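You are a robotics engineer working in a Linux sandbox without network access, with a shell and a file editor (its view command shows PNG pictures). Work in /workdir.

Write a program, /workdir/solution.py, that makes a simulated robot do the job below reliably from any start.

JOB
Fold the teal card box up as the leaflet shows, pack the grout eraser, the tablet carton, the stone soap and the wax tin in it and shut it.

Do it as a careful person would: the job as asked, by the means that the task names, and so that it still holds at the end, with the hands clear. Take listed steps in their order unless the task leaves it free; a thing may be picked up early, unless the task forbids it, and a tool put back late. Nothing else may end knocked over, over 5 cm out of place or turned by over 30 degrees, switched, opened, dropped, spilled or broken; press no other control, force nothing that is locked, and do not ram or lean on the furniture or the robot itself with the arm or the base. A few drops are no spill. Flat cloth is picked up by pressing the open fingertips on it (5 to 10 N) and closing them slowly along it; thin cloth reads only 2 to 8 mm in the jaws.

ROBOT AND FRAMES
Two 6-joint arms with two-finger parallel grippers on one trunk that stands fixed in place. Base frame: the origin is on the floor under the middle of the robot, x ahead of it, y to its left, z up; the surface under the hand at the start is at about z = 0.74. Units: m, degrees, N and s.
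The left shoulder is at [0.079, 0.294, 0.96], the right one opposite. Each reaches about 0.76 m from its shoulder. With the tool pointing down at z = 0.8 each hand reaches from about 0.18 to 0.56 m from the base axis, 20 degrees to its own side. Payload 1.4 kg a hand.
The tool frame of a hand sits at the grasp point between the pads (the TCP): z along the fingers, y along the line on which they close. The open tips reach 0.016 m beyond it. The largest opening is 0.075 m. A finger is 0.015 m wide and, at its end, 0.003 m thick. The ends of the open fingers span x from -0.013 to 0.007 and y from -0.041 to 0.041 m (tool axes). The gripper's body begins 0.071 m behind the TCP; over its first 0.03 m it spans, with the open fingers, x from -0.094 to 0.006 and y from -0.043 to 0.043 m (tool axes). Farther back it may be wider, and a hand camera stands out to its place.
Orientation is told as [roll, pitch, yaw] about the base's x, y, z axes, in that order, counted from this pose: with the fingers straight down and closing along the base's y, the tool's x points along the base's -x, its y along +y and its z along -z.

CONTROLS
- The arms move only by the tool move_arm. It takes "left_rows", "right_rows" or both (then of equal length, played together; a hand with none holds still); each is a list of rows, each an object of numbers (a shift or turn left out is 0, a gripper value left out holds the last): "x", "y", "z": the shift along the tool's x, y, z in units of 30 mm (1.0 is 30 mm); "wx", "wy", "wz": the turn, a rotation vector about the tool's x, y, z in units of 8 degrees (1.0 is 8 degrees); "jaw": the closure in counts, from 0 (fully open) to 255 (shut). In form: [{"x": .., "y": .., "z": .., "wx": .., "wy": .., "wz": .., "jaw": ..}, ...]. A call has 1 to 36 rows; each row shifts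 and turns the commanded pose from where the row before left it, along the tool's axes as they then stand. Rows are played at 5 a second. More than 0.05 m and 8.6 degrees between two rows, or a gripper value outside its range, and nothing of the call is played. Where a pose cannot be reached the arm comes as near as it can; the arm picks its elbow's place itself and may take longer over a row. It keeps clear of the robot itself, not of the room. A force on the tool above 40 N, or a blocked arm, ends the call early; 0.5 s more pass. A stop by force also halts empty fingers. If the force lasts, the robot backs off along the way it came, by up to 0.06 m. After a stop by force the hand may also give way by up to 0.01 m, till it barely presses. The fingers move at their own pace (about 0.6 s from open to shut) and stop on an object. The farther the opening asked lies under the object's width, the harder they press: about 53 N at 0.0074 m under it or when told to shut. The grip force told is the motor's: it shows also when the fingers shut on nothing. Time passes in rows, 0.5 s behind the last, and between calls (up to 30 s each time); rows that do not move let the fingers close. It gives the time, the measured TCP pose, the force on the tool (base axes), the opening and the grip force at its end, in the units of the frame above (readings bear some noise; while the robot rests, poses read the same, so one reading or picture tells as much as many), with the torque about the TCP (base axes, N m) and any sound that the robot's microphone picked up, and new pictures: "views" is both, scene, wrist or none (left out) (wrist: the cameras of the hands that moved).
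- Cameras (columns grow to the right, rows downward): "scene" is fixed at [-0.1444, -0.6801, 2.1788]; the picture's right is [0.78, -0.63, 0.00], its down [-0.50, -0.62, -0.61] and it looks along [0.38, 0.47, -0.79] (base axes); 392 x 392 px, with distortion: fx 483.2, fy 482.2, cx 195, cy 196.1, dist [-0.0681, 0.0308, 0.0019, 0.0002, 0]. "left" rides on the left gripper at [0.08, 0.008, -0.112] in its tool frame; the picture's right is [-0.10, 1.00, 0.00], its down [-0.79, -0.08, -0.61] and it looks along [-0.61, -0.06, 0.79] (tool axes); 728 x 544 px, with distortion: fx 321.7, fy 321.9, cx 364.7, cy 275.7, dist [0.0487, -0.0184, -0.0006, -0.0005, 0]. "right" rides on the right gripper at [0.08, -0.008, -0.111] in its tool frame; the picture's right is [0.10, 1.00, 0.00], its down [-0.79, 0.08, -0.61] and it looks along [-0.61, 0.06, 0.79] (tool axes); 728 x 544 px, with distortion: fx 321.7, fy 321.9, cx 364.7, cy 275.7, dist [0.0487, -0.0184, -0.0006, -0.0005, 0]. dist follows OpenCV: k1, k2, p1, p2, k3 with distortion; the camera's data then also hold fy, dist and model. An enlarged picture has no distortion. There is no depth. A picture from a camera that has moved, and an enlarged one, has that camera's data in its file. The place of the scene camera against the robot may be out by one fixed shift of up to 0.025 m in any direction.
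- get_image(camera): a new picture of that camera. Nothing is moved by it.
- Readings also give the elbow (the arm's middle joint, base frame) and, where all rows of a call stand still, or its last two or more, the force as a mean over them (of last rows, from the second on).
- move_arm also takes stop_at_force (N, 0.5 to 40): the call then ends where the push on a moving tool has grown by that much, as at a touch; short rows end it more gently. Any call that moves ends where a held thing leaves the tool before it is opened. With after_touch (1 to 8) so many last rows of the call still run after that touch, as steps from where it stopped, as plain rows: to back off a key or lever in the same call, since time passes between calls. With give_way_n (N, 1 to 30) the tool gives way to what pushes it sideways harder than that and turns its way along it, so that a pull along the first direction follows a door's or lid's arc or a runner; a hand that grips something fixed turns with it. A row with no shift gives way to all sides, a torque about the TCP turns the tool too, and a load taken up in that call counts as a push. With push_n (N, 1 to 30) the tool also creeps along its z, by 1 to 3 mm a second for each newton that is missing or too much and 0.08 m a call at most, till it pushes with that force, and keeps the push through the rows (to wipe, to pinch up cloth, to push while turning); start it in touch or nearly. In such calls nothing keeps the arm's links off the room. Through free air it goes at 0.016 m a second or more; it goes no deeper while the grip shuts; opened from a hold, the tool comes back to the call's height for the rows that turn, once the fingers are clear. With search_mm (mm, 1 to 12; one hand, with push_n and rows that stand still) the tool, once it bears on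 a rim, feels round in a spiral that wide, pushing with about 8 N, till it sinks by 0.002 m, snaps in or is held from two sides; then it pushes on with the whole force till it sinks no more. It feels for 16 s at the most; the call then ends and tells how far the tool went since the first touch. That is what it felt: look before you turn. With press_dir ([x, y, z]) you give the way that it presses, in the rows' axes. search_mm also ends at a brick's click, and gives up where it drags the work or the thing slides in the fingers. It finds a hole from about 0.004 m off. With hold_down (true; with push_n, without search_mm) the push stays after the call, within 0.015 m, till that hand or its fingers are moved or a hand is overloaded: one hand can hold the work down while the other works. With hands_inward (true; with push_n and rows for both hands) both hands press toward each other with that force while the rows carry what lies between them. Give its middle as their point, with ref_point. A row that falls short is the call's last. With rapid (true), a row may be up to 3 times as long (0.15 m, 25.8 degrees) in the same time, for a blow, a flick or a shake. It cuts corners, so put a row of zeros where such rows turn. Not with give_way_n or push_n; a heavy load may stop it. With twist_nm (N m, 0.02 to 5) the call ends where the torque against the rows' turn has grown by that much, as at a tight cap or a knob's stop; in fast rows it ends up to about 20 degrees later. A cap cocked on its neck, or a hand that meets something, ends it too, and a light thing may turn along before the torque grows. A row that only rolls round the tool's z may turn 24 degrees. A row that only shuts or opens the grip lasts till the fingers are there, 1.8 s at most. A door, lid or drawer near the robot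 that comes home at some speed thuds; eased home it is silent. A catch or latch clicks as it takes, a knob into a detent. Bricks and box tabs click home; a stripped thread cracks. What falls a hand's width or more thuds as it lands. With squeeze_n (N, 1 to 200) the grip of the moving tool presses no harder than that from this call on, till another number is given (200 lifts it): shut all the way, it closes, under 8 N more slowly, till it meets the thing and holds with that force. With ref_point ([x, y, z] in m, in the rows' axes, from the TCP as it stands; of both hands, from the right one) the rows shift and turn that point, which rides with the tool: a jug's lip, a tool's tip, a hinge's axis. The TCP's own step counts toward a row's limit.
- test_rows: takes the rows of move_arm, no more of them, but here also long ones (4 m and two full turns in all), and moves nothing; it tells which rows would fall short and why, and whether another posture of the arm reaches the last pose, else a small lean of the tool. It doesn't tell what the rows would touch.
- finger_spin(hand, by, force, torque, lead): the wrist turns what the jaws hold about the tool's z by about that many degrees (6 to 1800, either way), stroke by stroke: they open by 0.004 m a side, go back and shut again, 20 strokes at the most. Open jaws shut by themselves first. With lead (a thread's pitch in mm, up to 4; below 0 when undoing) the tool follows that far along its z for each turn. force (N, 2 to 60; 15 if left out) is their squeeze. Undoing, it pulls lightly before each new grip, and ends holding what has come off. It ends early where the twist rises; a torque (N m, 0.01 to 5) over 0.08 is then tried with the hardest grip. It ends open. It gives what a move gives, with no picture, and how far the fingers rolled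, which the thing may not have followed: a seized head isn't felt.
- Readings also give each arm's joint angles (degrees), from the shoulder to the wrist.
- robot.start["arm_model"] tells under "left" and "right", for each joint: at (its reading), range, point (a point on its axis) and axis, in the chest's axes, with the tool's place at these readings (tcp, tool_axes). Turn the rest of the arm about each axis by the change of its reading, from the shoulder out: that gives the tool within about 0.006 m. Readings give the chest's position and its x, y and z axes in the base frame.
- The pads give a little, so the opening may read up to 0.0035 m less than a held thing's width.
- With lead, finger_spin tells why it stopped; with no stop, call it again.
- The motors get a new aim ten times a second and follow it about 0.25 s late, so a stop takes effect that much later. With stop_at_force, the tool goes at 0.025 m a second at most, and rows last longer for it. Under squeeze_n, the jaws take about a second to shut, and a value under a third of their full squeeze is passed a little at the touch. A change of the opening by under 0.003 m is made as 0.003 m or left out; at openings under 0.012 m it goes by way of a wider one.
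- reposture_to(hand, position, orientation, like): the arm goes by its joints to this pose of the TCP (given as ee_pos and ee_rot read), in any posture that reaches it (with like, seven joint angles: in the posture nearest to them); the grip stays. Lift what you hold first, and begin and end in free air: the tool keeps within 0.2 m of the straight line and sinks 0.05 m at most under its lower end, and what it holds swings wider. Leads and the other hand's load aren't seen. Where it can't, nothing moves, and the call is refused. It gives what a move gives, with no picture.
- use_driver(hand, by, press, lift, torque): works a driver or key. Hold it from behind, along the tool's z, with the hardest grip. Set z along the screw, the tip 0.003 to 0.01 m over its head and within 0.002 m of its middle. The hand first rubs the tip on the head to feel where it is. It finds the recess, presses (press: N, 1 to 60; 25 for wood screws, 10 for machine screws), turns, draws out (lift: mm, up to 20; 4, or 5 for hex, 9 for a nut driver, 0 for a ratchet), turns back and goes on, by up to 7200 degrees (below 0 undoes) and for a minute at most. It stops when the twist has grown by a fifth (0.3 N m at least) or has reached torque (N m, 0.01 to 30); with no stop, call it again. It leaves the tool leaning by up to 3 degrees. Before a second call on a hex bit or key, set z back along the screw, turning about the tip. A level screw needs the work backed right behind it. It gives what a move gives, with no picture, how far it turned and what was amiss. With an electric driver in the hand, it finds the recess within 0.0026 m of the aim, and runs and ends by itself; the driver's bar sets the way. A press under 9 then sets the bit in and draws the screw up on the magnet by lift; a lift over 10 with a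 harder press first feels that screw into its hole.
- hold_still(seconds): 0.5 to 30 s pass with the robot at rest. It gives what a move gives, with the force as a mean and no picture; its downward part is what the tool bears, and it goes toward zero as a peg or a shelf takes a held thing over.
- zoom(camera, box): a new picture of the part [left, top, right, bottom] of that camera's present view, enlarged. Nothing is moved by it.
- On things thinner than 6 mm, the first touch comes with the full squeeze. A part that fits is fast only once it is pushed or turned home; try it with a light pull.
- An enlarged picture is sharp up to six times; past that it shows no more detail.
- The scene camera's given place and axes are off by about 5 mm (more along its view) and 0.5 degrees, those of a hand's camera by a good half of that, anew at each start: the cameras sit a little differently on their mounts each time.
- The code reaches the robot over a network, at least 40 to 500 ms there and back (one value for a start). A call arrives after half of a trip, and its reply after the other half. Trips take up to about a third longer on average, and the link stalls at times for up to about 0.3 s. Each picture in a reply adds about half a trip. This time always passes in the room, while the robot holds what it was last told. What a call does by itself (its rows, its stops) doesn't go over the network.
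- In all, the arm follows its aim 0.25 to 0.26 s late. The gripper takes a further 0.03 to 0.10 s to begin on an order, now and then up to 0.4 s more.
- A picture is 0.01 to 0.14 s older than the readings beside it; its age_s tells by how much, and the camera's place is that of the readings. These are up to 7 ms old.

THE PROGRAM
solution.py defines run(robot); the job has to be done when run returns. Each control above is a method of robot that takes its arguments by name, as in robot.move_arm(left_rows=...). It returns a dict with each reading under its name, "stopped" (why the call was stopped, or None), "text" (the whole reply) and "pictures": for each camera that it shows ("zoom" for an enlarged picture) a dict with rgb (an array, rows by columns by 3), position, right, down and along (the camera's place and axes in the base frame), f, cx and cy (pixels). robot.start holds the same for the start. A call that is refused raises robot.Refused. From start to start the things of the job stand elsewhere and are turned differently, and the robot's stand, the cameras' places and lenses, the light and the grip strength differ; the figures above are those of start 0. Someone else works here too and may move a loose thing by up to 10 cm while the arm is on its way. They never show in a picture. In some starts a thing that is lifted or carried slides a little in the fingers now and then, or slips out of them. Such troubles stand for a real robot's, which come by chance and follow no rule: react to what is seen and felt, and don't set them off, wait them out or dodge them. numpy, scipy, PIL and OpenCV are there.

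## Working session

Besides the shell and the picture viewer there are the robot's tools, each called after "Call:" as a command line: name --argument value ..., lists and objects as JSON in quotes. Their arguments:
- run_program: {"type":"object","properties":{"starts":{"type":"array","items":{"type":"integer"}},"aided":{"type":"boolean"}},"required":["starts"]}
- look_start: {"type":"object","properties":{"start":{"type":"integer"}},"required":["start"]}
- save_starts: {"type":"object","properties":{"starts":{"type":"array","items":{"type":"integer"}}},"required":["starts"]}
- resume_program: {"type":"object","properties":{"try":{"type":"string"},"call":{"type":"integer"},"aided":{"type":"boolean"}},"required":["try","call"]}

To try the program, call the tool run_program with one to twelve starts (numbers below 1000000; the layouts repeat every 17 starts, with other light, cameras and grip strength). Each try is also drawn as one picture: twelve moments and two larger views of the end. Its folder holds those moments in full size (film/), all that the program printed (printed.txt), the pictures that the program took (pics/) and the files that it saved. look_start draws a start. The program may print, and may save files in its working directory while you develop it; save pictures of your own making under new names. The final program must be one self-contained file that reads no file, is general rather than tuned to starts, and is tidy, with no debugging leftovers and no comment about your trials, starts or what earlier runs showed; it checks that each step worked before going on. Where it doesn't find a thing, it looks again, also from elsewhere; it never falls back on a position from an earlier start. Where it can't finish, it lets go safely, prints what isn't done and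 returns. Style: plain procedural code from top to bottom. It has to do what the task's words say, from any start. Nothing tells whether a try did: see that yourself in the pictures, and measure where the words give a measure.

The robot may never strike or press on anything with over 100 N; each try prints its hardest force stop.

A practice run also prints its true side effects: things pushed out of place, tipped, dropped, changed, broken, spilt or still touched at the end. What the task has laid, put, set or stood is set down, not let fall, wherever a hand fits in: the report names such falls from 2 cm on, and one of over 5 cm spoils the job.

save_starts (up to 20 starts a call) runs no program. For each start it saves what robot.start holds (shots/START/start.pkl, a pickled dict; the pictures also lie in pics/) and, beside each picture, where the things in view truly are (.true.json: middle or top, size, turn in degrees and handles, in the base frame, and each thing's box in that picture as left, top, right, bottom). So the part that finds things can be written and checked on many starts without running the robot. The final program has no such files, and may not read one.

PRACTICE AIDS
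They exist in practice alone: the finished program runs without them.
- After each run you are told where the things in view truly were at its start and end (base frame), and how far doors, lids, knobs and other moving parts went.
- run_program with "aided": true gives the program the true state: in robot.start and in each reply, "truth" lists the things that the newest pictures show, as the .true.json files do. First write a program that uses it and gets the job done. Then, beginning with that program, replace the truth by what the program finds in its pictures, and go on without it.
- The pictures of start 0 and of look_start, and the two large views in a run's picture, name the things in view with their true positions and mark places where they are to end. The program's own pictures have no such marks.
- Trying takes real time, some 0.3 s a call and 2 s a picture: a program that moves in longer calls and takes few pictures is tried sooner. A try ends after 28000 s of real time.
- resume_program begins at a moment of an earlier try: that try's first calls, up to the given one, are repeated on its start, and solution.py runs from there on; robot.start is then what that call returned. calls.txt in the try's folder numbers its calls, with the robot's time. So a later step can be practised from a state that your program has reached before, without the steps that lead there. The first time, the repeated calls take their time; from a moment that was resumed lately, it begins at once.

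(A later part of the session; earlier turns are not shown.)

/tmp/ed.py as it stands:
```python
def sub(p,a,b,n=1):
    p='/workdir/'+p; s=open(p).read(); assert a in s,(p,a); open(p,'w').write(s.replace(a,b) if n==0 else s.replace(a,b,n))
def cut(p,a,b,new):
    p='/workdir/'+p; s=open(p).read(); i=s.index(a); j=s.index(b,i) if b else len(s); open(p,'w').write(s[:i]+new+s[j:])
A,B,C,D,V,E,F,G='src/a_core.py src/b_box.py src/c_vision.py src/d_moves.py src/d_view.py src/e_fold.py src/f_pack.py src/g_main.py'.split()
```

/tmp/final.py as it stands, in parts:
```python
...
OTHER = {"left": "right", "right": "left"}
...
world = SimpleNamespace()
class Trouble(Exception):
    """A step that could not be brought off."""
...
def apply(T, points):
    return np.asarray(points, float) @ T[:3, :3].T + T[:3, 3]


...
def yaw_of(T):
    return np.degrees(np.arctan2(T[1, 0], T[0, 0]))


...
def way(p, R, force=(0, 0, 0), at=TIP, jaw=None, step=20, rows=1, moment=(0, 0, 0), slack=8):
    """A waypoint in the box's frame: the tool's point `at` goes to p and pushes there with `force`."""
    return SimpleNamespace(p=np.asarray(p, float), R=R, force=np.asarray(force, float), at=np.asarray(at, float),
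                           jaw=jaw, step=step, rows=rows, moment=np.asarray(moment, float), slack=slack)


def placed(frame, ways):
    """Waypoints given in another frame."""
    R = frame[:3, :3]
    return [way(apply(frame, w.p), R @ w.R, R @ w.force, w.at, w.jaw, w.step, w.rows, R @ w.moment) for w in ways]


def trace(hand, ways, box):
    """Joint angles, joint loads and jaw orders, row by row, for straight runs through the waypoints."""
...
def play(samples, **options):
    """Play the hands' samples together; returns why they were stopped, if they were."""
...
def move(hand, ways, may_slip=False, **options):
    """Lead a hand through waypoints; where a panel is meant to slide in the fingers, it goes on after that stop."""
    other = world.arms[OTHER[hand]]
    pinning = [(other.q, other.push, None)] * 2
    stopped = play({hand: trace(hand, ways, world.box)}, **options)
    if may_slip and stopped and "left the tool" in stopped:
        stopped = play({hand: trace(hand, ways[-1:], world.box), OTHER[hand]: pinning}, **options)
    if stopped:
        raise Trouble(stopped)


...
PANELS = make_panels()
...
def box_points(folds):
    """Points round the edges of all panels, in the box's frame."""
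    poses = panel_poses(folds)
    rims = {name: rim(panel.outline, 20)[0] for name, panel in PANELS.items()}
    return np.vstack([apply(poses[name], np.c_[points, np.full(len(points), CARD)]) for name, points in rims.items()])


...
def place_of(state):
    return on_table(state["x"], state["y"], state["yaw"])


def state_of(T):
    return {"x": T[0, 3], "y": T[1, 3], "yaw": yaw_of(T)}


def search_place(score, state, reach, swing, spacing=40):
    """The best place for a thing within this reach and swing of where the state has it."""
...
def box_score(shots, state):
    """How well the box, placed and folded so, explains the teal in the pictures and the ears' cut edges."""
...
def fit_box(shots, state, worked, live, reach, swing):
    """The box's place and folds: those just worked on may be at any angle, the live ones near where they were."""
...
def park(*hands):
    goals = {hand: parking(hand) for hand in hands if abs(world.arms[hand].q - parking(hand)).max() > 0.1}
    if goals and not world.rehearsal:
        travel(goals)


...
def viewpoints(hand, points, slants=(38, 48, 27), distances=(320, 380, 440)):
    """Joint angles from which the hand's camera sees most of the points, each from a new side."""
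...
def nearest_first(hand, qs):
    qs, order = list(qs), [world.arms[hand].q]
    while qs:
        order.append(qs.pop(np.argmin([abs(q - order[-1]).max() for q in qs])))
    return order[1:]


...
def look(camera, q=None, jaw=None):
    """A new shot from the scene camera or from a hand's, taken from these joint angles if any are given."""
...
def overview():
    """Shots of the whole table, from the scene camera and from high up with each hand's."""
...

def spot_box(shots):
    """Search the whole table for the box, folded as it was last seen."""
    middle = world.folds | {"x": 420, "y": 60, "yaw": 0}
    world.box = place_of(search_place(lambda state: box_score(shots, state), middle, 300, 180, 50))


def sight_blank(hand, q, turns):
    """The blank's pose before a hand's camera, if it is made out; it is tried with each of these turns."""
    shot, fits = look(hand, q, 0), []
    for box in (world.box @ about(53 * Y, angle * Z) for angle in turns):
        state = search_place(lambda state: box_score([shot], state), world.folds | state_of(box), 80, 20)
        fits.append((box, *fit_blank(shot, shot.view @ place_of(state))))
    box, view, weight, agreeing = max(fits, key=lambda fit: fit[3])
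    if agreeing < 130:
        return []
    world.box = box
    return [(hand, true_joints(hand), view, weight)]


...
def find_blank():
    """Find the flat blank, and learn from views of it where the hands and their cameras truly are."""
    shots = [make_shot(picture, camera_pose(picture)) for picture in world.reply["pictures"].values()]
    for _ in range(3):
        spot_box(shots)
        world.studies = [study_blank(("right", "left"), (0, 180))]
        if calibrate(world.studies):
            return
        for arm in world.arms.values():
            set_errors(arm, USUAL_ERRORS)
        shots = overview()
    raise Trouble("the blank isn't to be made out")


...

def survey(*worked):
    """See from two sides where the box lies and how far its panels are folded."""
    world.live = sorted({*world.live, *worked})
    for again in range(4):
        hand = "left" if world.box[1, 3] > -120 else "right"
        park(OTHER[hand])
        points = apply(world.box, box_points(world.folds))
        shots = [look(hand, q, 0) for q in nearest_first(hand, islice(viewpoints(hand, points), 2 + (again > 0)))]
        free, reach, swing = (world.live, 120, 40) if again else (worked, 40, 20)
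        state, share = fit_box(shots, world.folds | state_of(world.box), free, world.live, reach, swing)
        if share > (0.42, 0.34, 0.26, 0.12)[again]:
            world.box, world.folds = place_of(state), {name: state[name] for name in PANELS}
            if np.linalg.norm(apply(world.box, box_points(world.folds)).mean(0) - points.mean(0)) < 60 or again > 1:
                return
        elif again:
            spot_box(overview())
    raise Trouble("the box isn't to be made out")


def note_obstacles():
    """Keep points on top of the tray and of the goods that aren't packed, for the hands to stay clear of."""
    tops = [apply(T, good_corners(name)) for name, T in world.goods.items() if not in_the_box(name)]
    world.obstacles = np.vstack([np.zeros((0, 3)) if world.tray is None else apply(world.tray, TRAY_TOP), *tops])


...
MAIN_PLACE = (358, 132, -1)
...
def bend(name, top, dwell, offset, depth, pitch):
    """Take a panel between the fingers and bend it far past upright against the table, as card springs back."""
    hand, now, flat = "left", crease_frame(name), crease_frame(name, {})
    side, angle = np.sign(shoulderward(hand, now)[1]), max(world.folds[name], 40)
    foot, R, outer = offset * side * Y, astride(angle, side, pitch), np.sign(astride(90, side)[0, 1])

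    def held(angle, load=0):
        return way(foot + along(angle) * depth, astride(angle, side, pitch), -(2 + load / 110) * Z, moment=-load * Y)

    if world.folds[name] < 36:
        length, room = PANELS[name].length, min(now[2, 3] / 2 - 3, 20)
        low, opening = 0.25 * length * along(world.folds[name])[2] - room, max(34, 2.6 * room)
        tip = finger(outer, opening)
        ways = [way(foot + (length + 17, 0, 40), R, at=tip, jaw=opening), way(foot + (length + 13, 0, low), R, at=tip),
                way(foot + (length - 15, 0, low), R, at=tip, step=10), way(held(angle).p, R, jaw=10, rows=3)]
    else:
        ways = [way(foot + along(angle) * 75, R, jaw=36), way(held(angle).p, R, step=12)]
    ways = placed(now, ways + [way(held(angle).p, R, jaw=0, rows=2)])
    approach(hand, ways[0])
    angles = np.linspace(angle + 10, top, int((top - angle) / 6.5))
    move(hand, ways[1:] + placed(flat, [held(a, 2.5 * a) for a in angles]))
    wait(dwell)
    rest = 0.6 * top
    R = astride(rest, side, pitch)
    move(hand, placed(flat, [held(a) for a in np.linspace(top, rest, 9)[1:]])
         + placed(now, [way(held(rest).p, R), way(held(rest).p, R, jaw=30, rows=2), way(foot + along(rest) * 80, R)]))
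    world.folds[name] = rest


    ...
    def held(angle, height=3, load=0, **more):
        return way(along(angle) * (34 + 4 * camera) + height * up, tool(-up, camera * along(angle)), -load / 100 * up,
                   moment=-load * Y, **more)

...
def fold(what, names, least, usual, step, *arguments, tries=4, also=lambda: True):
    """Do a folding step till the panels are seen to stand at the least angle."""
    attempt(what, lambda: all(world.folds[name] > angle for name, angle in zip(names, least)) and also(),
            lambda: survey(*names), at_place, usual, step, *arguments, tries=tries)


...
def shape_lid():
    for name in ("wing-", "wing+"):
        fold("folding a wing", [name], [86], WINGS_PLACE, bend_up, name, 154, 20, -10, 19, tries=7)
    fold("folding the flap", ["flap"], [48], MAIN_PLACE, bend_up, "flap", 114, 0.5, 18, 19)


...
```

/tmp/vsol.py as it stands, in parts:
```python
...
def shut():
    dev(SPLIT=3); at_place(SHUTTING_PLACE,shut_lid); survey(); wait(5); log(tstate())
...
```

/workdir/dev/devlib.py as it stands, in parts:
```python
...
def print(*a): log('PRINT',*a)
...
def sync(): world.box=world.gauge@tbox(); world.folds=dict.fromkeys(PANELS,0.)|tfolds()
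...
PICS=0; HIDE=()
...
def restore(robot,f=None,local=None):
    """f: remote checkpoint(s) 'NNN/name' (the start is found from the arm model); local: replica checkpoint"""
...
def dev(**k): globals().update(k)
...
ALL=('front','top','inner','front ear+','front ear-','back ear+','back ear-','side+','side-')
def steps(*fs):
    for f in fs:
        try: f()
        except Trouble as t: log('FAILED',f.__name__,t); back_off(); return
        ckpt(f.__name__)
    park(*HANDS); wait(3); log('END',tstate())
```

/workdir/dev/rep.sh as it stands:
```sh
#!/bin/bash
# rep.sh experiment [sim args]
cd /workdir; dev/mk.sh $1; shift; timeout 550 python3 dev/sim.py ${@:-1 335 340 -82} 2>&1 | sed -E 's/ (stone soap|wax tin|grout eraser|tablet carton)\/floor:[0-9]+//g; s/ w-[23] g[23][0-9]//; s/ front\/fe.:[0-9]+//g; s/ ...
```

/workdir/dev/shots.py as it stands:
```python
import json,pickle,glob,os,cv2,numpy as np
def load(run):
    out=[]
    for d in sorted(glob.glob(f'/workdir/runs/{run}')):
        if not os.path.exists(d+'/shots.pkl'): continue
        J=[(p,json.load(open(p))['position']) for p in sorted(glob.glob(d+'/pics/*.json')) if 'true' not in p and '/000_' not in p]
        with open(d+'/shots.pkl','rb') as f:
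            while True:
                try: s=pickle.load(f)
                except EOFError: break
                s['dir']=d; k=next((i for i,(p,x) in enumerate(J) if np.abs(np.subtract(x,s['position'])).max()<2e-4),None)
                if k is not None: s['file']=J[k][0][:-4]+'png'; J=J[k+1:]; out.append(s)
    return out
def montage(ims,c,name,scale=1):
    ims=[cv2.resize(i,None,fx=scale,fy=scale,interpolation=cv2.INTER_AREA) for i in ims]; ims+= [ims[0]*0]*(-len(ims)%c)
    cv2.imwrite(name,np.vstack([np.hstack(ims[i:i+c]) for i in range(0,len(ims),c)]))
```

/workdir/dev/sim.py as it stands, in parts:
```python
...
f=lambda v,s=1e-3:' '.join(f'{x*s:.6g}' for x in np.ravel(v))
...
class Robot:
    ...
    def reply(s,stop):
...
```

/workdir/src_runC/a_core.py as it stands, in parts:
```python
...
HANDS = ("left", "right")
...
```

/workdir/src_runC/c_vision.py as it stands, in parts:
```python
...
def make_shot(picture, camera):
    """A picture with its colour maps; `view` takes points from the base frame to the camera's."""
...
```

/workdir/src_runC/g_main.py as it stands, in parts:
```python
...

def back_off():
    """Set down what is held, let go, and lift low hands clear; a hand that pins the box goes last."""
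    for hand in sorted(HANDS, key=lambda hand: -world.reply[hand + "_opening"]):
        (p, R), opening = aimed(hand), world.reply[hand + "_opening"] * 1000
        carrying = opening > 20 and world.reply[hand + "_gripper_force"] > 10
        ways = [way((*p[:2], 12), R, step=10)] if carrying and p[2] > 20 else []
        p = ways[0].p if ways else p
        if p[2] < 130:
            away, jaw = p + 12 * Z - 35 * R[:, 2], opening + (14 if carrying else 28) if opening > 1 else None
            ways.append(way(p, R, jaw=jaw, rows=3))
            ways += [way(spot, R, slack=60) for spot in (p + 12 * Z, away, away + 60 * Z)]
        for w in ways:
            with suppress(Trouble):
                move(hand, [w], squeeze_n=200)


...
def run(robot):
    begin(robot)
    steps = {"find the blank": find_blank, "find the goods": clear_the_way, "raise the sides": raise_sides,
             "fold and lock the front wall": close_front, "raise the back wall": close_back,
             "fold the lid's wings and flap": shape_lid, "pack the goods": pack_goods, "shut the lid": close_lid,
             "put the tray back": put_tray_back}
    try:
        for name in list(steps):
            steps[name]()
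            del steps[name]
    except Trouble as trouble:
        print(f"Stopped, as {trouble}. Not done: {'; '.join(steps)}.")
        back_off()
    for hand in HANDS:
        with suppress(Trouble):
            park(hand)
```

```bash
cd /workdir; cat > /tmp/e3.py <<'EOF'
exec(open('/tmp/ed.py').read())
sub(A,'''    if may_slip and stopped and "left the tool" in stopped:
        stopped = play({hand: trace(hand, ways[-1:], world.box), OTHER[hand]: pinning}, **options)
''','''    for _ in range(3):
        if may_slip and stopped and "left the tool" in stopped:
            stopped = play({hand: trace(hand, ways[-1:], world.box), OTHER[hand]: pinning}, **options)
''')
sub(E,'''    angles = np.linspace(angle + 10, top, int((top - angle) / 6.5))
    move(hand, ways[1:] + placed(flat, [held(a, 2.5 * a) for a in angles]))
''','''    move(hand, ways[1:], may_slip=True)
    if not world.rehearsal and world.reply[hand + "_opening"] * 1000 < 1:
        move(hand, placed(now, [way(held(angle).p, R, jaw=30, rows=3)]))
        raise Trouble("the panel isn't in the fingers")
    move(hand, placed(flat, [held(a, 2.5 * a) for a in np.linspace(angle + 10, top, int((top - angle) / 6.5))]))
''')
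sub(G,'''    fold("folding the flap", ["flap"], [48], MAIN_PLACE, bend_up, "flap", 114, 0.5, 18, 19)
''','''    fold("folding the flap", ["flap"], [48], MAIN_PLACE, bend_up, "flap", 114, 0.5, 18, 19, tries=7)
    # Against the lid the flap's angle is hard to see, but it springs back at least this far.
    world.folds["flap"] = min(world.folds["flap"], 62)
''')
cut(V,'''def spot_box(''','''

def sight_blank''','''def spot_box(shots, swing):
    """Search the whole table for the box, folded as it was last seen and turned from that by this much at most."""
    middle = world.folds | {"x": 420, "y": 60, "yaw": yaw_of(world.box)}
    world.box = place_of(search_place(lambda state: box_score(shots, state), middle, 300, swing, 50))
''')
sub(V,'        spot_box(shots)\n','        spot_box(shots, 180)\n')
cut(V,'''def survey(''','''

def note_obstacles''','''def survey(*worked):
    """See from two sides where the box lies and how far its panels are folded; if in doubt, from more."""
    world.live, fits = sorted({*world.live, *worked}), []
    for again, enough in enumerate((0.42, 0.34, 0.26, 0.12)):
        hand = "left" if world.box[1, 3] > -120 else "right"
        park(OTHER[hand])
        points = apply(world.box, box_points(world.folds))
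        shots = [look(hand, q, 0) for q in nearest_first(hand, islice(viewpoints(hand, points), 2 + (again > 0)))]
        free, reach, swing = (world.live, 120, 40) if again else (worked, 40, 20)
        fits.append(fit_box(shots, world.folds | state_of(world.box), free, world.live, reach, swing))
        state, share = max(fits, key=lambda fit: fit[1])
        if share > enough:
            world.box, world.folds, fits = place_of(state), {name: state[name] for name in PANELS}, []
            if np.linalg.norm(apply(world.box, box_points(world.folds)).mean(0) - points.mean(0)) < 60 or again > 1:
                return
        elif again:
            spot_box(overview(), 80)
    raise Trouble("the box isn't to be made out")
''')
EOF
python3 /tmp/e3.py; cat src/[a-y]_*.py > /tmp/final.py; python3 /tmp/unused.py /tmp/final.py; awk 'length>120{print FILENAME":"FNR": "length}' src/*.py; for d in runs/052_*; do grep SURVEY $d/log.txt | grep "lid:9" | grep -o " sh .* t " | tr '\n' ' '; done; echo;  grep -h SURVEY runs/052_*/log.txt | grep -o " sh .*,.* t " | tr '\n' ' '; cat dev/w1.py; cat /tmp/w.sh
```

```text
set()
 sh 0.44 t   sh 0.49 t   sh 0.46 t   sh 0.42,0.47 t   sh 0.38,0.44 t   sh 0.48 t   sh 0.50 t   sh 0.41,0.52 t   sh 0.44 t   sh 0.53 t   sh 0.29,0.35 t   sh 0.42,0.33,0.31 t   sh 0.36,0.42 t  
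 sh 0.42,0.47 t   sh 0.38,0.44 t   sh 0.68,0.71 t   sh 0.34,0.56 t   sh 0.41,0.52 t   sh 0.39,0.34 t   sh 0.38,0.42 t   sh 0.35,0.53 t   sh 0.40,0.56 t   sh 0.38,0.45 t   sh 0.42,0.52 t   sh 0.40,0.53 t   sh 0.29,0.35 t   sh 0.42,0.33,0.31 t   sh 0.36,0.42 t  import os
def run(robot):
    restore(robot); dev(QUIET=True,HIDE=ALL); sync()
    e=eval(os.environ.get('ERR','0,0,0,0')); world.box=world.box@pose(p=e[:3]); world.folds['back']+=e[3]
    safe(bend_up,'wing-',154,2,-10,19); log(tstate())
for e in 0,0,0,0 0,0,8,0 0,0,12,0 0,0,-8,0 0,0,-12,0 4,0,8,0 -4,0,8,0; do echo -n "ERR $e: "; ERR=$e W=160 dev/rep.sh dev/w1.py 1 305 300 -90 side+=90 side-=90 fe+=90 fe-=90 front=90 top=90 inner=90 be+=88 be-=88 back=36 | grep -v " sim " | tail -2 | tr '\n' ' '; echo; done
```

```bash
cd /workdir; cat > /tmp/e4.py <<'EOF'
exec(open('/tmp/ed.py').read())
sub(E,'''        move(hand, placed(now, [way(held(angle).p, R, jaw=30, rows=3)]))
''','')
sub(G,'"put the tray back": put_tray_back}','"put the tray back if it was moved": put_tray_back}')
sub(G,'''        back_off()
    for hand in HANDS:''','''        back_off()
    else:
        print("The box is folded, packed and shut.")
    for hand in HANDS:''')
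EOF
python3 /tmp/e4.py; cat > dev/n11.py <<'EOF'
def run(robot):
    restore(robot); dev(PICS=0,QUIET=0,HIDE=ALL); sync()
    steps(shape_lid)
EOF
cat > dev/c69.py <<'EOF'
import sys,time; exec(open('dev/shots.py').read()); import glob
exec(''.join(open(f).read() for f in sorted(glob.glob('src/[a-y]_*.py'))))
np.set_printoptions(precision=1,suppress=True,linewidth=200)
def mk(s): return make_shot(s['picture']|{'rgb':cv2.imread(s['file'])[...,::-1].copy()},s['camera'])
S=load('052_start117'); cks={int(f.split('ck_n')[1][:-4]):f for f in glob.glob('runs/052_start117/ck_n*.pkl')}
vars(world).update(pickle.load(open(cks[363],'rb'))); L=[s for s in S if s['n']>378]; print([(s['n'],s['hand']) for s in L])
world.box,world.folds=L[0]['was']; world.live=L[0]['live']; it=iter(L); look=lambda *a: mk(next(it)); park=lambda *a: None
t=time.time(); survey('back','lid','flap'); print(state_of(world.box),{n:round(world.folds[n]) for n in world.live},len(list(it)),time.time()-t)
t=time.time(); spot_box([mk(s) for s in L[5:7]],80); print(state_of(world.box),time.time()-t)
EOF
timeout 200 python3 dev/c69.py > /tmp/c69.txt 2>&1 &
W=170 dev/rep.sh dev/n11.py 1 305 300 -90 side+=90 side-=90 fe+=90 fe-=90 front=90 top=90 inner=90 be+=88 be-=88 back=36; wait; cat /tmp/c69.txt
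```

```text
3 bend l [-97 171 78] e[2 -1 5] r[0 -2 0] F[1 -2 -1] w3 g53 | box 7,3,4 z6 t3 back:32 wing-:34 | l.f+/wing-:89 l.f-/wing-:81
4 bend l [-65 195 10] e[-1 -4 -2] r[-1 0 0] F[0 -2 7] w1 g53 | box -6,6,-3 z37 t33 back:33 wing-:155 | l.f+/wing-:221 l.f-/wing-:135
6 bend l [-79 137 137] e[0 1 1] r[0 0 0] F[-1 5 -3] w30 g0 | box 0,14,1 back:33 wing-:91 lid:2 | l.f+/wing-:196 l.f-/wing-:116 l.cam/be+:18 back/be+:7 l.body/lid:77
  SURVEY [319. 300.] -89 box 0,14,1 back:33 wing-:91 lid:2 |  t 38.8 n 6
8 bend l [97 166 83] e[-1 -1 4] r[0 1 0] F[-1 -2 -1] w3 g53 | box -7,2,-4 z6 t3 back:31 wing-:91 lid:5 wing+:35 | l.f-/wing+:87 l.f+/wing+:77
9 bend l [65 195 10] e[0 -3 -2] r[-1 0 0] F[0 -2 7] w0 g53 | box 3,7,3 z36 t33 back:33 wing-:91 wing+:155 | l.f+/wing+:129 l.f-/wing+:156
11 bend l [79 128 139] e[0 1 1] r[0 0 0] F[1 6 -3] w30 g0 | box -1,18,-1 back:33 wing-:91 lid:2 wing+:91 | l.cam/be-:28 l.f+/wing+:111 l.f-/wing+:263 l.body/lid:37 back/b
  SURVEY [336. 301.] -90 box -1,18,-1 back:33 wing-:91 lid:2 wing+:91 |  t 76.0 n 11
13 take l [-86 0 28] e[0 -2 -1] r[0 0 0] F[0 1 3] w3 g53 | box 0,-0,-0 back:33 wing-:91 lid:2 wing+:91 | l.f+/side-:47 l.f-/side-:33
14 shift_box l [168 -64 28] e[1 0 0] r[0 0 0] F[3 3 -6] w3 g53 | box 168,22,89 back:32 wing-:91 lid:2 wing+:91 | l.f+/side-:55 l.f-/side-:38
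15 let_go l [-86 14 92] e[1 0 1] r[0 0 0] F[0 -1 -4] w36 g0 | box -0,1,-0 back:33 wing-:91 lid:2 wing+:91 | l.f+/side-:46 l.f-/side-:31
  SURVEY [358. 133.] -1 box -0,1,-0 back:33 wing-:91 lid:2 wing+:91 |  t 86.6 n 15
17 bend l [-18 210 115] e[-1 -1 1] r[0 0 0] F[0 -1 -4] w3 g53 | box 1,8,-0 back:33 wing-:91 lid:7 flap:35 wing+:91 | l.f+/flap:34 l.f-/flap:44
18 bend l [-18 227 19] e[-3 -2 -4] r[-1 0 0] F[1 0 5] w3 g53 | box -2,4,0 z36 t32 back:33 wing-:91 lid:2 flap:112 wing+:91 | l.f+/flap:37 l.f-/flap:47
20 bend l [-18 187 174] e[1 0 1] r[0 0 0] F[1 1 -4] w30 g0 | box -1,-4,-1 back:33 wing-:91 lid:2 flap:54 wing+:91 | l.f+/flap:36 l.f-/flap:45
  SURVEY [357. 129.] -2 box -1,-4,-1 back:33 wing-:91 lid:2 flap:54 wing+:91 |  t 101.1 n 20
CKPT shape_lid 20 t 101.1 real 13
END box 0,0,0 back:33 wing-:91 lid:2 flap:54 wing+:91
 sim 106 s real 13 s
[(382, 'left'), (384, 'left'), (386, 'left'), (388, 'left'), (390, 'left'), (392, 'left'), (395, 'right'), (399, 'left'), (401, 'left'), (403, 'left')]
{'x': np.float64(360.21437937946075), 'y': np.float64(138.5374824053792), 'yaw': np.float64(-0.173728825898064)} {'back': 86, 'back ear+': 105, 'back ear-': 104, 'flap': 88, 'lid': 99, 'wing+': 91, 'wing-': 94} 5 5.417858600616455
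{'x': np.float64(357.4999999999999), 'y': np.float64(139.16666666666669), 'yaw': np.float64(-0.173728825898064)} 1.4322478771209717
```

```bash
cd /workdir; rm -rf src_runD; cp -r src src_runD; cat src/[a-y]_*.py > solution.py; python3 -m py_compile solution.py; python3 /tmp/unused.py solution.py; grep -n -E "open\(|truth|print\(|pickle|start [0-9]" solution.py; wc solution.py; python3 - <<'EOF'
import re
s=open('/workdir/solution.py').read()
print([s[m.start()-30:m.end()+30] for m in re.finditer(r'[^\n]\n{1,2}(def |class |# ------)|\n{4,}',s)])
EOF
cp solution.py /workdir/dev/final_D.py
```

```text
set()
1641:def footprint(name, T, grown=(0, 0)):
1650:    taken = [footprint(other, inverse(world.box) @ T)
1654:        low, high = footprint(name, pose(p=slot), (1, 4))
1780:        print(f"Trouble with {what}: {trouble}.")
1976:        print(f"Stopped, as {trouble}. Not done: {'; '.join(steps)}.")
1979:        print("The box is folded, packed and shut.")
 1982 11732 90260 solution.py
['---------------------- geometry\n\ndef vec(*v):\n    return np.array(v', '-------------------------- arms\n\ndef make_arm(start, hand):\n    mod', '------------------------ motion\n\ndef way(p, R, force=(0, 0, 0), at=', 'for seed in seeds), key=score))\n# ------------------------------------', 'sed_ * Z))\n    note_obstacles()\n# ------------------------------------', '----------------------- folding\n\ndef astride(angle, side, pitch=0):', '----------------------- packing\n\ndef slide_tray(goal, spot, camera,']
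```

```bash
cd /workdir; python3 - <<'EOF'
import glob,re
for i,f in enumerate(sorted(glob.glob('src/[a-y]_*.py'))):
    s=open(f).read().strip('\n')+'\n'
    open(f,'w').write(('\n\n' if i else '')+s)
EOF
cat src/[a-y]_*.py > solution.py; python3 -m py_compile solution.py; grep -n -B3 "^# -----" solution.py | grep -v -E "^[0-9]+-$|^--$" | cut -c1-110; rm -rf src_runD; cp -r src src_runD; cp solution.py dev/final_D.py
```

```text
39-    """A step that could not be brought off."""
42:# ---------------------------------------------------------------- geometry
108-    return np.array([middle + radius * heading(angle) for angle in range(0, 360, spacing)])
111:# ---------------------------------------------------------------- arms
217-        world.clicks += world.reply["text"].split("heard")[1].split("\n")[0].count("click")
220:# ---------------------------------------------------------------- motion
355-    return TIP + sign * opening / 2 * Y
358:# ---------------------------------------------------------------- the box
480-RIMS = make_rims()
483:# ---------------------------------------------------------------- pictures
594-    return pixels + normal * shift[:, None], normal, ok
597:# ---------------------------------------------------------------- finding the box
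737-    return strain.max() < 6 and min(map(fitting.count, HANDS)) > 2 and len(fitting) > 0.6 * len(hands)
740:# ---------------------------------------------------------------- finding the goods
833-    return place_of(max((climb(score, seed, SLIDES[:2] + [{"yaw": 0.8}], (8, 4, 2)) for seed in seeds), ke
836:# ---------------------------------------------------------------- getting about
1015-    move(hand, [way(p, R, rows=2), way((*p[:2], height), R, step=35, slack=40)])
1018:# ---------------------------------------------------------------- looking about
1210-    note_obstacles()
1213:# ---------------------------------------------------------------- shifting the box
1304-    move(hand, [way(p, R), way(p, R, jaw=opening, rows=3), way(p - 65 * R[:, 2], R, step=25)])
1307:# ---------------------------------------------------------------- folding
1617-    lift_off("right")
1620:# ---------------------------------------------------------------- packing
1752-        world.goods[name] = world.box @ pose(p=place)
1755:# ---------------------------------------------------------------- the job
```

Call:
run_program --starts '[121,122,123,124,125,127,129,130,131,132,133,135]' --aided false

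```text
start 121: the program ran to its end; ended at 947 s after 387 calls; force stops 0; side effects: none; picture: runs/053_start121/film.png
truly, at the start (base frame, m): teal card box middle [0.368, 0.155, 0.741], turned -112.0 degrees; grout eraser middle [0.494, -0.237, 0.753], turned 136.0 degrees; teal card box inside top [0.369, 0.155, 0.743], turned -112.0 degrees; tablet carton middle [0.472, -0.116, 0.753], turned 136.0 degrees; stone soap middle [0.422, -0.167, 0.753], turned 136.0 degrees; wax tin middle [0.544, -0.185, 0.753], turned 46.0 degrees; teal card box right side middle [0.328, 0.054, 0.741], turned to 0.0 degrees (shut 90.0, open 0.0); teal card box right front ear middle [0.242, 0.088, 0.741], turned to -0.0 degrees (shut 90.0, open 0.0); teal card box front wall middle [0.285, 0.188, 0.741], turned to -0.0 degrees (shut 90.0, open 0.0); teal card box right back ear middle [0.41, 0.022, 0.741], turned to 0.0 degrees (shut 90.0, open 0.0); teal card box wall top middle [0.261, 0.198, 0.741], turned to -0.0 degrees (shut 90.0, open 0.0); teal card box back wall middle [0.451, 0.123, 0.741], turned to -0.0 degrees (shut 90.0, open 0.0); grey goods tray middle [0.483, -0.176, 0.746], turned 46.0 degrees; teal card box inner wall middle [0.237, 0.207, 0.741], turned to -0.0 degrees (shut 90.0, open 0.0); teal card box left side middle [0.408, 0.257, 0.741], turned to 0.0 degrees (shut 90.0, open 0.0); teal card box right lid wing middle [0.495, -0.001, 0.741], turned to 0.0 degrees (shut 90.0, open 0.0)
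truly, at the end (base frame, m): teal card box middle [0.364, 0.135, 0.741], turned 1.0 degrees; teal card box inside top [0.364, 0.136, 0.743], turned 1.0 degrees; teal card box back wall middle [0.363, 0.201, 0.764], turned to 89.5 degrees (shut 90.0, open 0.0); teal card box lid middle [0.364, 0.14, 0.783], turned to 93.6 degrees (shut 90.0, open 0.0); teal card box left lid wing middle [0.282, 0.137, 0.766], turned to 91.7 degrees (shut 90.0, open 0.0); teal card box left side middle [0.277, 0.133, 0.764], turned to 90.1 degrees (shut 90.0, open 0.0); grey goods tray middle [0.483, -0.176, 0.746], turned 46.0 degrees; teal card box right side middle [0.451, 0.136, 0.764], turned to 89.5 degrees (shut 90.0, open 0.0); teal card box wall top middle [0.365, 0.071, 0.787], turned to 82.8 degrees (shut 90.0, open 0.0); teal card box lid flap middle [0.365, 0.079, 0.762], turned to 86.5 degrees (shut 90.0, open 0.0); teal card box left front ear middle [0.307, 0.07, 0.764], turned to 89.6 degrees (shut 90.0, open 0.0); teal card box inner wall middle [0.365, 0.075, 0.765], turned to 96.2 degrees (shut 90.0, open 0.0); teal card box front wall middle [0.365, 0.068, 0.764], turned to 89.4 degrees (shut 90.0, open 0.0)
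truly, parts that move: teal card box right side turns from 90 (shut) to 0 (open) degrees: 0 at the start, 0 to 147.5 on the way, 89.5 at the end; teal card box right front ear turns from 90 (shut) to 0 (open) degrees: -0 at the start, -27 to 152.8 on the way, 89.6 at the end; teal card box front wall turns from 90 (shut) to 0 (open) degrees: -0 at the start, -1.1 to 90.6 on the way, 89.4 at the end; teal card box right back ear turns from 90 (shut) to 0 (open) degrees: 0 at the start, -27.5 to 152.5 on the way, 89.5 at the end; teal card box wall top turns from 90 (shut) to 0 (open) degrees: -0 at the start, -0.1 to 98.3 on the way, 82.8 at the end; teal card box back wall turns from 90 (shut) to 0 (open) degrees: -0 at the start, -0.5 to 90.6 on the way, 89.5 at the end; teal card box inner wall turns from 90 (shut) to 0 (open) degrees: -0 at the start, -0 to 107.3 on the way, 96.2 at the end; teal card box left side turns from 90 (shut) to 0 (open) degrees: 0 at the start, -0.1 to 147.4 on the way, 90.1 at the end
The box is folded, packed and shut.

start 122: the program ran to its end; ended at 1112 s after 459 calls; force stops 0; side effects: none; picture: runs/053_start122/film.png
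truly, at the start (base frame, m): teal card box middle [0.356, 0.309, 0.741], turned -6.0 degrees; grout eraser middle [0.328, 0.017, 0.753], turned 31.0 degrees; teal card box inside top [0.356, 0.31, 0.743], turned -6.0 degrees; tablet carton middle [0.45, 0.008, 0.753], turned 31.0 degrees; stone soap middle [0.413, 0.069, 0.753], turned 31.0 degrees; wax tin middle [0.365, -0.044, 0.753], turned -59.0 degrees; teal card box front wall middle [0.348, 0.22, 0.741], turned to -0.0 degrees (shut 90.0, open 0.0); teal card box wall top middle [0.345, 0.194, 0.741], turned to -0.0 degrees (shut 90.0, open 0.0); teal card box left front ear middle [0.239, 0.228, 0.741], turned to -0.0 degrees (shut 90.0, open 0.0); teal card box inner wall middle [0.343, 0.169, 0.741], turned to 0.0 degrees (shut 90.0, open 0.0); teal card box left side middle [0.248, 0.319, 0.741], turned to 0.0 degrees (shut 90.0, open 0.0); teal card box right front ear middle [0.456, 0.207, 0.741], turned to -0.0 degrees (shut 90.0, open 0.0); teal card box back wall middle [0.365, 0.398, 0.741], turned to -0.0 degrees (shut 90.0, open 0.0); teal card box right side middle [0.465, 0.298, 0.741], turned to 0.0 degrees (shut 90.0, open 0.0); teal card box left back ear middle [0.256, 0.408, 0.741], turned to 0.0 degrees (shut 90.0, open 0.0); teal card box right back ear middle [0.473, 0.386, 0.741], turned to 0.0 degrees (shut 90.0, open 0.0)
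truly, at the end (base frame, m): teal card box inside top [0.374, 0.25, 0.743], turned 0.0 degrees; teal card box back wall middle [0.374, 0.316, 0.764], turned to 87.4 degrees (shut 90.0, open 0.0); teal card box lid middle [0.374, 0.256, 0.783], turned to 95.5 degrees (shut 90.0, open 0.0); teal card box right back ear middle [0.435, 0.312, 0.764], turned to 89.4 degrees (shut 90.0, open 0.0); teal card box left lid wing middle [0.293, 0.253, 0.767], turned to 92.4 degrees (shut 90.0, open 0.0); teal card box left side middle [0.288, 0.248, 0.764], turned to 89.7 degrees (shut 90.0, open 0.0); teal card box right lid wing middle [0.456, 0.254, 0.767], turned to 92.3 degrees (shut 90.0, open 0.0); teal card box right side middle [0.461, 0.249, 0.764], turned to 89.7 degrees (shut 90.0, open 0.0); teal card box wall top middle [0.375, 0.185, 0.787], turned to 86.5 degrees (shut 90.0, open 0.0); teal card box lid flap middle [0.375, 0.193, 0.762], turned to 84.1 degrees (shut 90.0, open 0.0); teal card box inner wall middle [0.375, 0.189, 0.765], turned to 92.5 degrees (shut 90.0, open 0.0); teal card box front wall middle [0.375, 0.182, 0.764], turned to 89.4 degrees (shut 90.0, open 0.0)
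truly, parts that move: teal card box front wall turns from 90 (shut) to 0 (open) degrees: -0 at the start, -0.9 to 90.7 on the way, 89.4 at the end; teal card box wall top turns from 90 (shut) to 0 (open) degrees: -0 at the start, -0.1 to 98.9 on the way, 86.5 at the end; teal card box left front ear turns from 90 (shut) to 0 (open) degrees: -0 at the start, -27.5 to 155.6 on the way, 89.6 at the end; teal card box inner wall turns from 90 (shut) to 0 (open) degrees: 0 at the start, 0 to 110.6 on the way, 92.5 at the end; teal card box left side turns from 90 (shut) to 0 (open) degrees: 0 at the start, 0 to 147.6 on the way, 89.7 at the end; teal card box right front ear turns from 90 (shut) to 0 (open) degrees: -0 at the start, -26.6 to 155.1 on the way, 89.6 at the end; teal card box back wall turns from 90 (shut) to 0 (open) degrees: -0 at the start, -0.6 to 90.6 on the way, 87.4 at the end; teal card box right side turns from 90 (shut) to 0 (open) degrees: 0 at the start, -0.1 to 147.3 on the way, 89.7 at the end
The box is folded, packed and shut.

start 123: the program ran to its end; ended at 827 s after 361 calls; force stops 0; side effects: none; picture: runs/053_start123/film.png
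truly, at the start (base frame, m): teal card box middle [0.412, 0.16, 0.741], turned -108.0 degrees; grout eraser middle [0.36, -0.202, 0.753], turned 113.0 degrees; teal card box inside top [0.414, 0.16, 0.743], turned -108.0 degrees; tablet carton middle [0.388, -0.082, 0.753], turned 113.0 degrees; stone soap middle [0.321, -0.11, 0.753], turned 113.0 degrees; wax tin middle [0.427, -0.174, 0.753], turned 23.0 degrees; grey goods tray middle [0.374, -0.142, 0.746], turned 23.0 degrees; teal card box right front ear middle [0.292, 0.084, 0.741], turned to -0.0 degrees (shut 90.0, open 0.0); teal card box wall top middle [0.303, 0.195, 0.741], turned to -0.0 degrees (shut 90.0, open 0.0); teal card box inner wall middle [0.278, 0.203, 0.741], turned to 0.0 degrees (shut 90.0, open 0.0); teal card box right side middle [0.379, 0.056, 0.741], turned to 0.0 degrees (shut 90.0, open 0.0); teal card box front wall middle [0.327, 0.187, 0.741], turned to -0.0 degrees (shut 90.0, open 0.0); teal card box right back ear middle [0.464, 0.029, 0.741], turned to 0.0 degrees (shut 90.0, open 0.0); teal card box left front ear middle [0.358, 0.292, 0.741], turned to -0.0 degrees (shut 90.0, open 0.0); teal card box back wall middle [0.497, 0.133, 0.741], turned to -0.0 degrees (shut 90.0, open 0.0); teal card box right lid wing middle [0.55, 0.013, 0.741], turned to 0.0 degrees (shut 90.0, open 0.0)
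truly, at the end (base frame, m): teal card box inside top [0.361, 0.141, 0.743], turned 0.0 degrees; teal card box back wall middle [0.361, 0.207, 0.764], turned to 87.3 degrees (shut 90.0, open 0.0); teal card box right back ear middle [0.422, 0.202, 0.764], turned to 89.9 degrees (shut 90.0, open 0.0); teal card box lid middle [0.361, 0.146, 0.785], turned to 93.8 degrees (shut 90.0, open 0.0); teal card box left lid wing middle [0.28, 0.144, 0.768], turned to 93.9 degrees (shut 90.0, open 0.0); teal card box left side middle [0.275, 0.139, 0.764], turned to 91.2 degrees (shut 90.0, open 0.0); grey goods tray middle [0.372, -0.142, 0.746], turned 23.0 degrees; teal card box right lid wing middle [0.443, 0.144, 0.768], turned to 90.9 degrees (shut 90.0, open 0.0); teal card box right side middle [0.447, 0.139, 0.764], turned to 90.4 degrees (shut 90.0, open 0.0); teal card box wall top middle [0.361, 0.075, 0.787], turned to 83.2 degrees (shut 90.0, open 0.0); teal card box lid flap middle [0.361, 0.084, 0.766], turned to 85.8 degrees (shut 90.0, open 0.0); teal card box inner wall middle [0.361, 0.079, 0.765], turned to 95.8 degrees (shut 90.0, open 0.0); teal card box front wall middle [0.361, 0.072, 0.764], turned to 89.4 degrees (shut 90.0, open 0.0)
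truly, parts that move: teal card box right front ear turns from 90 (shut) to 0 (open) degrees: -0 at the start, -24.3 to 153.7 on the way, 89.6 at the end; teal card box wall top turns from 90 (shut) to 0 (open) degrees: -0 at the start, -0.2 to 98.6 on the way, 83.2 at the end; teal card box inner wall turns from 90 (shut) to 0 (open) degrees: 0 at the start, 0 to 108.8 on the way, 95.8 at the end; teal card box right side turns from 90 (shut) to 0 (open) degrees: 0 at the start, 0 to 146.6 on the way, 90.4 at the end; teal card box front wall turns from 90 (shut) to 0 (open) degrees: -0 at the start, -0.4 to 90.7 on the way, 89.4 at the end; teal card box right back ear turns from 90 (shut) to 0 (open) degrees: 0 at the start, -24.8 to 152.4 on the way, 89.9 at the end; teal card box left front ear turns from 90 (shut) to 0 (open) degrees: -0 at the start, -26.3 to 156.1 on the way, 89.6 at the end; teal card box back wall turns from 90 (shut) to 0 (open) degrees: -0 at the start, -0.3 to 90.6 on the way, 87.3 at the end
The box is folded, packed and shut.

start 124: the program ran to its end; ended at 1094 s after 419 calls; force stops 0; side effects: none; picture: runs/053_start124/film.png
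truly, at the start (base frame, m): teal card box middle [0.415, 0.184, 0.741], turned -37.0 degrees; grout eraser middle [0.396, -0.206, 0.753], turned 68.0 degrees; teal card box inside top [0.416, 0.185, 0.743], turned -37.0 degrees; tablet carton middle [0.5, -0.14, 0.753], turned 68.0 degrees; stone soap middle [0.433, -0.113, 0.753], turned 68.0 degrees; wax tin middle [0.462, -0.233, 0.753], turned -22.0 degrees; teal card box left front ear middle [0.272, 0.177, 0.741], turned to -0.0 degrees (shut 90.0, open 0.0); teal card box inner wall middle [0.329, 0.072, 0.741], turned to 0.0 degrees (shut 90.0, open 0.0); teal card box wall top middle [0.345, 0.092, 0.741], turned to -0.0 degrees (shut 90.0, open 0.0); teal card box front wall middle [0.36, 0.113, 0.741], turned to -0.0 degrees (shut 90.0, open 0.0); teal card box left side middle [0.328, 0.25, 0.741], turned to 0.0 degrees (shut 90.0, open 0.0); grey goods tray middle [0.448, -0.173, 0.746], turned -22.0 degrees; teal card box right front ear middle [0.446, 0.045, 0.741], turned to -0.0 degrees (shut 90.0, open 0.0); teal card box left back ear middle [0.382, 0.321, 0.741], turned to 0.0 degrees (shut 90.0, open 0.0); teal card box right side middle [0.501, 0.118, 0.741], turned to 0.0 degrees (shut 90.0, open 0.0); teal card box back wall middle [0.469, 0.255, 0.741], turned to -0.0 degrees (shut 90.0, open 0.0)
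truly, at the end (base frame, m): teal card box inside top [0.36, 0.14, 0.743], turned 0.0 degrees; teal card box back wall middle [0.36, 0.206, 0.764], turned to 88.7 degrees (shut 90.0, open 0.0); teal card box right back ear middle [0.421, 0.202, 0.764], turned to 89.5 degrees (shut 90.0, open 0.0); teal card box lid middle [0.36, 0.145, 0.783], turned to 94.3 degrees (shut 90.0, open 0.0); teal card box left lid wing middle [0.279, 0.142, 0.766], turned to 93.7 degrees (shut 90.0, open 0.0); teal card box left side middle [0.274, 0.138, 0.764], turned to 90.0 degrees (shut 90.0, open 0.0); grey goods tray middle [0.448, -0.173, 0.746], turned -22.0 degrees; teal card box right lid wing middle [0.442, 0.143, 0.766], turned to 89.9 degrees (shut 90.0, open 0.0); teal card box right side middle [0.447, 0.139, 0.764], turned to 89.6 degrees (shut 90.0, open 0.0); teal card box wall top middle [0.36, 0.075, 0.787], turned to 85.7 degrees (shut 90.0, open 0.0); teal card box inner wall middle [0.36, 0.079, 0.765], turned to 93.3 degrees (shut 90.0, open 0.0); teal card box front wall middle [0.36, 0.072, 0.764], turned to 89.4 degrees (shut 90.0, open 0.0)
truly, parts that move: teal card box left front ear turns from 90 (shut) to 0 (open) degrees: -0 at the start, -26.4 to 155.4 on the way, 89.6 at the end; teal card box inner wall turns from 90 (shut) to 0 (open) degrees: 0 at the start, 0 to 110.2 on the way, 93.3 at the end; teal card box wall top turns from 90 (shut) to 0 (open) degrees: -0 at the start, -0.2 to 98.5 on the way, 85.7 at the end; teal card box front wall turns from 90 (shut) to 0 (open) degrees: -0 at the start, -1.4 to 90.7 on the way, 89.4 at the end; teal card box left side turns from 90 (shut) to 0 (open) degrees: 0 at the start, 0 to 147.3 on the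 way, 90 at the end; teal card box right front ear turns from 90 (shut) to 0 (open) degrees: -0 at the start, -27.8 to 152.5 on the way, 89.6 at the end; teal card box left back ear turns from 90 (shut) to 0 (open) degrees: 0 at the start, -26.9 to 157.2 on the way, 91.4 at the end; teal card box right side turns from 90 (shut) to 0 (open) degrees: 0 at the start, 0 to 147.9 on the way, 89.6 at the end
The box is folded, packed and shut.

start 125: the program ran to its end; ended at 916 s after 383 calls; force stops 0; side effects: none; picture: runs/053_start125/film.png
truly, at the start (base frame, m): teal card box middle [0.367, -0.004, 0.741], turned -111.0 degrees; grout eraser middle [0.466, -0.254, 0.753], turned -9.0 degrees; teal card box inside top [0.369, -0.005, 0.743], turned -111.0 degrees; tablet carton middle [0.553, -0.34, 0.753], turned -9.0 degrees; stone soap middle [0.565, -0.269, 0.753], turned -9.0 degrees; wax tin middle [0.455, -0.325, 0.753], turned -99.0 degrees; teal card box wall top middle [0.26, 0.038, 0.741], turned to -0.0 degrees (shut 90.0, open 0.0); teal card box front wall middle [0.284, 0.028, 0.741], turned to -0.0 degrees (shut 90.0, open 0.0); teal card box inner wall middle [0.237, 0.047, 0.741], turned to 0.0 degrees (shut 90.0, open 0.0); teal card box right front ear middle [0.242, -0.072, 0.741], turned to -0.0 degrees (shut 90.0, open 0.0); teal card box left front ear middle [0.322, 0.131, 0.741], turned to -0.0 degrees (shut 90.0, open 0.0); teal card box right side middle [0.328, -0.106, 0.741], turned to 0.0 degrees (shut 90.0, open 0.0); teal card box left side middle [0.407, 0.097, 0.741], turned to 0.0 degrees (shut 90.0, open 0.0); teal card box back wall middle [0.451, -0.037, 0.741], turned to -0.0 degrees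 (shut 90.0, open 0.0); teal card box right back ear middle [0.41, -0.138, 0.741], turned to 0.0 degrees (shut 90.0, open 0.0); teal card box left back ear middle [0.49, 0.065, 0.741], turned to 0.0 degrees (shut 90.0, open 0.0)
truly, at the end (base frame, m): teal card box middle [0.352, 0.135, 0.741], turned -1.0 degrees; teal card box inside top [0.352, 0.136, 0.743], turned -1.0 degrees; teal card box back wall middle [0.353, 0.202, 0.764], turned to 89.3 degrees (shut 90.0, open 0.0); grey goods tray middle [0.51, -0.297, 0.746], turned -99.0 degrees; teal card box lid middle [0.352, 0.14, 0.783], turned to 93.8 degrees (shut 90.0, open 0.0); teal card box left lid wing middle [0.271, 0.14, 0.766], turned to 92.5 degrees (shut 90.0, open 0.0); teal card box left side middle [0.265, 0.136, 0.764], turned to 90.1 degrees (shut 90.0, open 0.0); teal card box right side middle [0.439, 0.133, 0.764], turned to 89.5 degrees (shut 90.0, open 0.0); teal card box wall top middle [0.351, 0.071, 0.787], turned to 84.1 degrees (shut 90.0, open 0.0); teal card box lid flap middle [0.351, 0.079, 0.762], turned to 86.2 degrees (shut 90.0, open 0.0); teal card box inner wall middle [0.351, 0.075, 0.765], turned to 94.9 degrees (shut 90.0, open 0.0); teal card box left front ear middle [0.293, 0.072, 0.764], turned to 89.6 degrees (shut 90.0, open 0.0); teal card box front wall middle [0.351, 0.068, 0.764], turned to 89.4 degrees (shut 90.0, open 0.0)
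truly, parts that move: teal card box wall top turns from 90 (shut) to 0 (open) degrees: -0 at the start, -0.1 to 98.2 on the way, 84.1 at the end; teal card box front wall turns from 90 (shut) to 0 (open) degrees: -0 at the start, -1.3 to 90.6 on the way, 89.4 at the end; teal card box inner wall turns from 90 (shut) to 0 (open) degrees: 0 at the start, 0 to 110.6 on the way, 94.9 at the end; teal card box right front ear turns from 90 (shut) to 0 (open) degrees: -0 at the start, -27.8 to 153.6 on the way, 89.6 at the end; teal card box left front ear turns from 90 (shut) to 0 (open) degrees: -0 at the start, -26 to 155.1 on the way, 89.6 at the end; teal card box right side turns from 90 (shut) to 0 (open) degrees: 0 at the start, 0 to 148 on the way, 89.5 at the end; teal card box left side turns from 90 (shut) to 0 (open) degrees: 0 at the start, 0 to 147.1 on the way, 90.1 at the end; teal card box back wall turns from 90 (shut) to 0 (open) degrees: -0 at the start, -0.6 to 90.6 on the way, 89.3 at the end
The box is folded, packed and shut.

start 127: the program ran to its end; ended at 983 s after 424 calls; force stops 0; side effects: none; picture: runs/053_start127/film.png
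truly, at the start (base frame, m): teal card box middle [0.413, 0.131, 0.741], turned 2.0 degrees; grout eraser middle [0.466, -0.206, 0.753], turned -40.0 degrees; teal card box inside top [0.413, 0.133, 0.743], turned 2.0 degrees; tablet carton middle [0.497, -0.325, 0.753], turned -40.0 degrees; stone soap middle [0.543, -0.27, 0.753], turned -40.0 degrees; wax tin middle [0.42, -0.261, 0.753], turned -130.0 degrees; teal card box left front ear middle [0.307, 0.036, 0.741], turned to -0.0 degrees (shut 90.0, open 0.0); teal card box left side middle [0.304, 0.128, 0.741], turned to 0.0 degrees (shut 90.0, open 0.0); teal card box front wall middle [0.416, 0.042, 0.741], turned to -0.0 degrees (shut 90.0, open 0.0); teal card box wall top middle [0.416, 0.016, 0.741], turned to -0.0 degrees (shut 90.0, open 0.0); teal card box inner wall middle [0.417, -0.01, 0.741], turned to 0.0 degrees (shut 90.0, open 0.0); teal card box left back ear middle [0.301, 0.216, 0.741], turned to 0.0 degrees (shut 90.0, open 0.0); teal card box back wall middle [0.41, 0.22, 0.741], turned to -0.0 degrees (shut 90.0, open 0.0); teal card box right front ear middle [0.525, 0.042, 0.741], turned to -0.0 degrees (shut 90.0, open 0.0); teal card box left lid wing middle [0.309, 0.304, 0.741], turned to 0.0 degrees (shut 90.0, open 0.0); teal card box right side middle [0.522, 0.134, 0.741], turned to 0.0 degrees (shut 90.0, open 0.0)
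truly, at the end (base frame, m): teal card box middle [0.361, 0.133, 0.741], turned -1.0 degrees; teal card box inside top [0.361, 0.135, 0.743], turned -1.0 degrees; teal card box left back ear middle [0.301, 0.197, 0.764], turned to 91.2 degrees (shut 90.0, open 0.0); teal card box back wall middle [0.363, 0.201, 0.764], turned to 87.9 degrees (shut 90.0, open 0.0); grey goods tray middle [0.481, -0.266, 0.746], turned -130.0 degrees; teal card box lid middle [0.361, 0.14, 0.783], turned to 95.1 degrees (shut 90.0, open 0.0); teal card box left lid wing middle [0.28, 0.14, 0.766], turned to 92.3 degrees (shut 90.0, open 0.0); teal card box left side middle [0.275, 0.135, 0.764], turned to 90.0 degrees (shut 90.0, open 0.0); teal card box right lid wing middle [0.443, 0.137, 0.766], turned to 90.7 degrees (shut 90.0, open 0.0); teal card box right side middle [0.448, 0.132, 0.764], turned to 89.7 degrees (shut 90.0, open 0.0); teal card box wall top middle [0.36, 0.07, 0.787], turned to 83.4 degrees (shut 90.0, open 0.0); teal card box lid flap middle [0.36, 0.078, 0.762], turned to 84.6 degrees (shut 90.0, open 0.0); teal card box left front ear middle [0.302, 0.071, 0.764], turned to 89.6 degrees (shut 90.0, open 0.0); teal card box inner wall middle [0.36, 0.074, 0.765], turned to 95.7 degrees (shut 90.0, open 0.0); teal card box front wall middle [0.36, 0.067, 0.764], turned to 89.4 degrees (shut 90.0, open 0.0)
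truly, parts that move: teal card box left front ear turns from 90 (shut) to 0 (open) degrees: -0 at the start, -27.8 to 161.6 on the way, 89.6 at the end; teal card box left side turns from 90 (shut) to 0 (open) degrees: 0 at the start, 0 to 148.1 on the way, 90 at the end; teal card box front wall turns from 90 (shut) to 0 (open) degrees: -0 at the start, -2 to 90.7 on the way, 89.4 at the end; teal card box wall top turns from 90 (shut) to 0 (open) degrees: -0 at the start, -0.1 to 98.7 on the way, 83.4 at the end; teal card box inner wall turns from 90 (shut) to 0 (open) degrees: 0 at the start, 0 to 109 on the way, 95.7 at the end; teal card box left back ear turns from 90 (shut) to 0 (open) degrees: 0 at the start, -27.8 to 156.7 on the way, 91.2 at the end; teal card box back wall turns from 90 (shut) to 0 (open) degrees: -0 at the start, -0.5 to 90.6 on the way, 87.9 at the end; teal card box right front ear turns from 90 (shut) to 0 (open) degrees: -0 at the start, -27.8 to 145.5 on the way, 89.6 at the end
Trouble with packing the stone soap: the stone soap isn't where it was.
The box is folded, packed and shut.

start 129: the program ran to its end; ended at 935 s after 385 calls; force stops 0; side effects: none; picture: runs/053_start129/film.png
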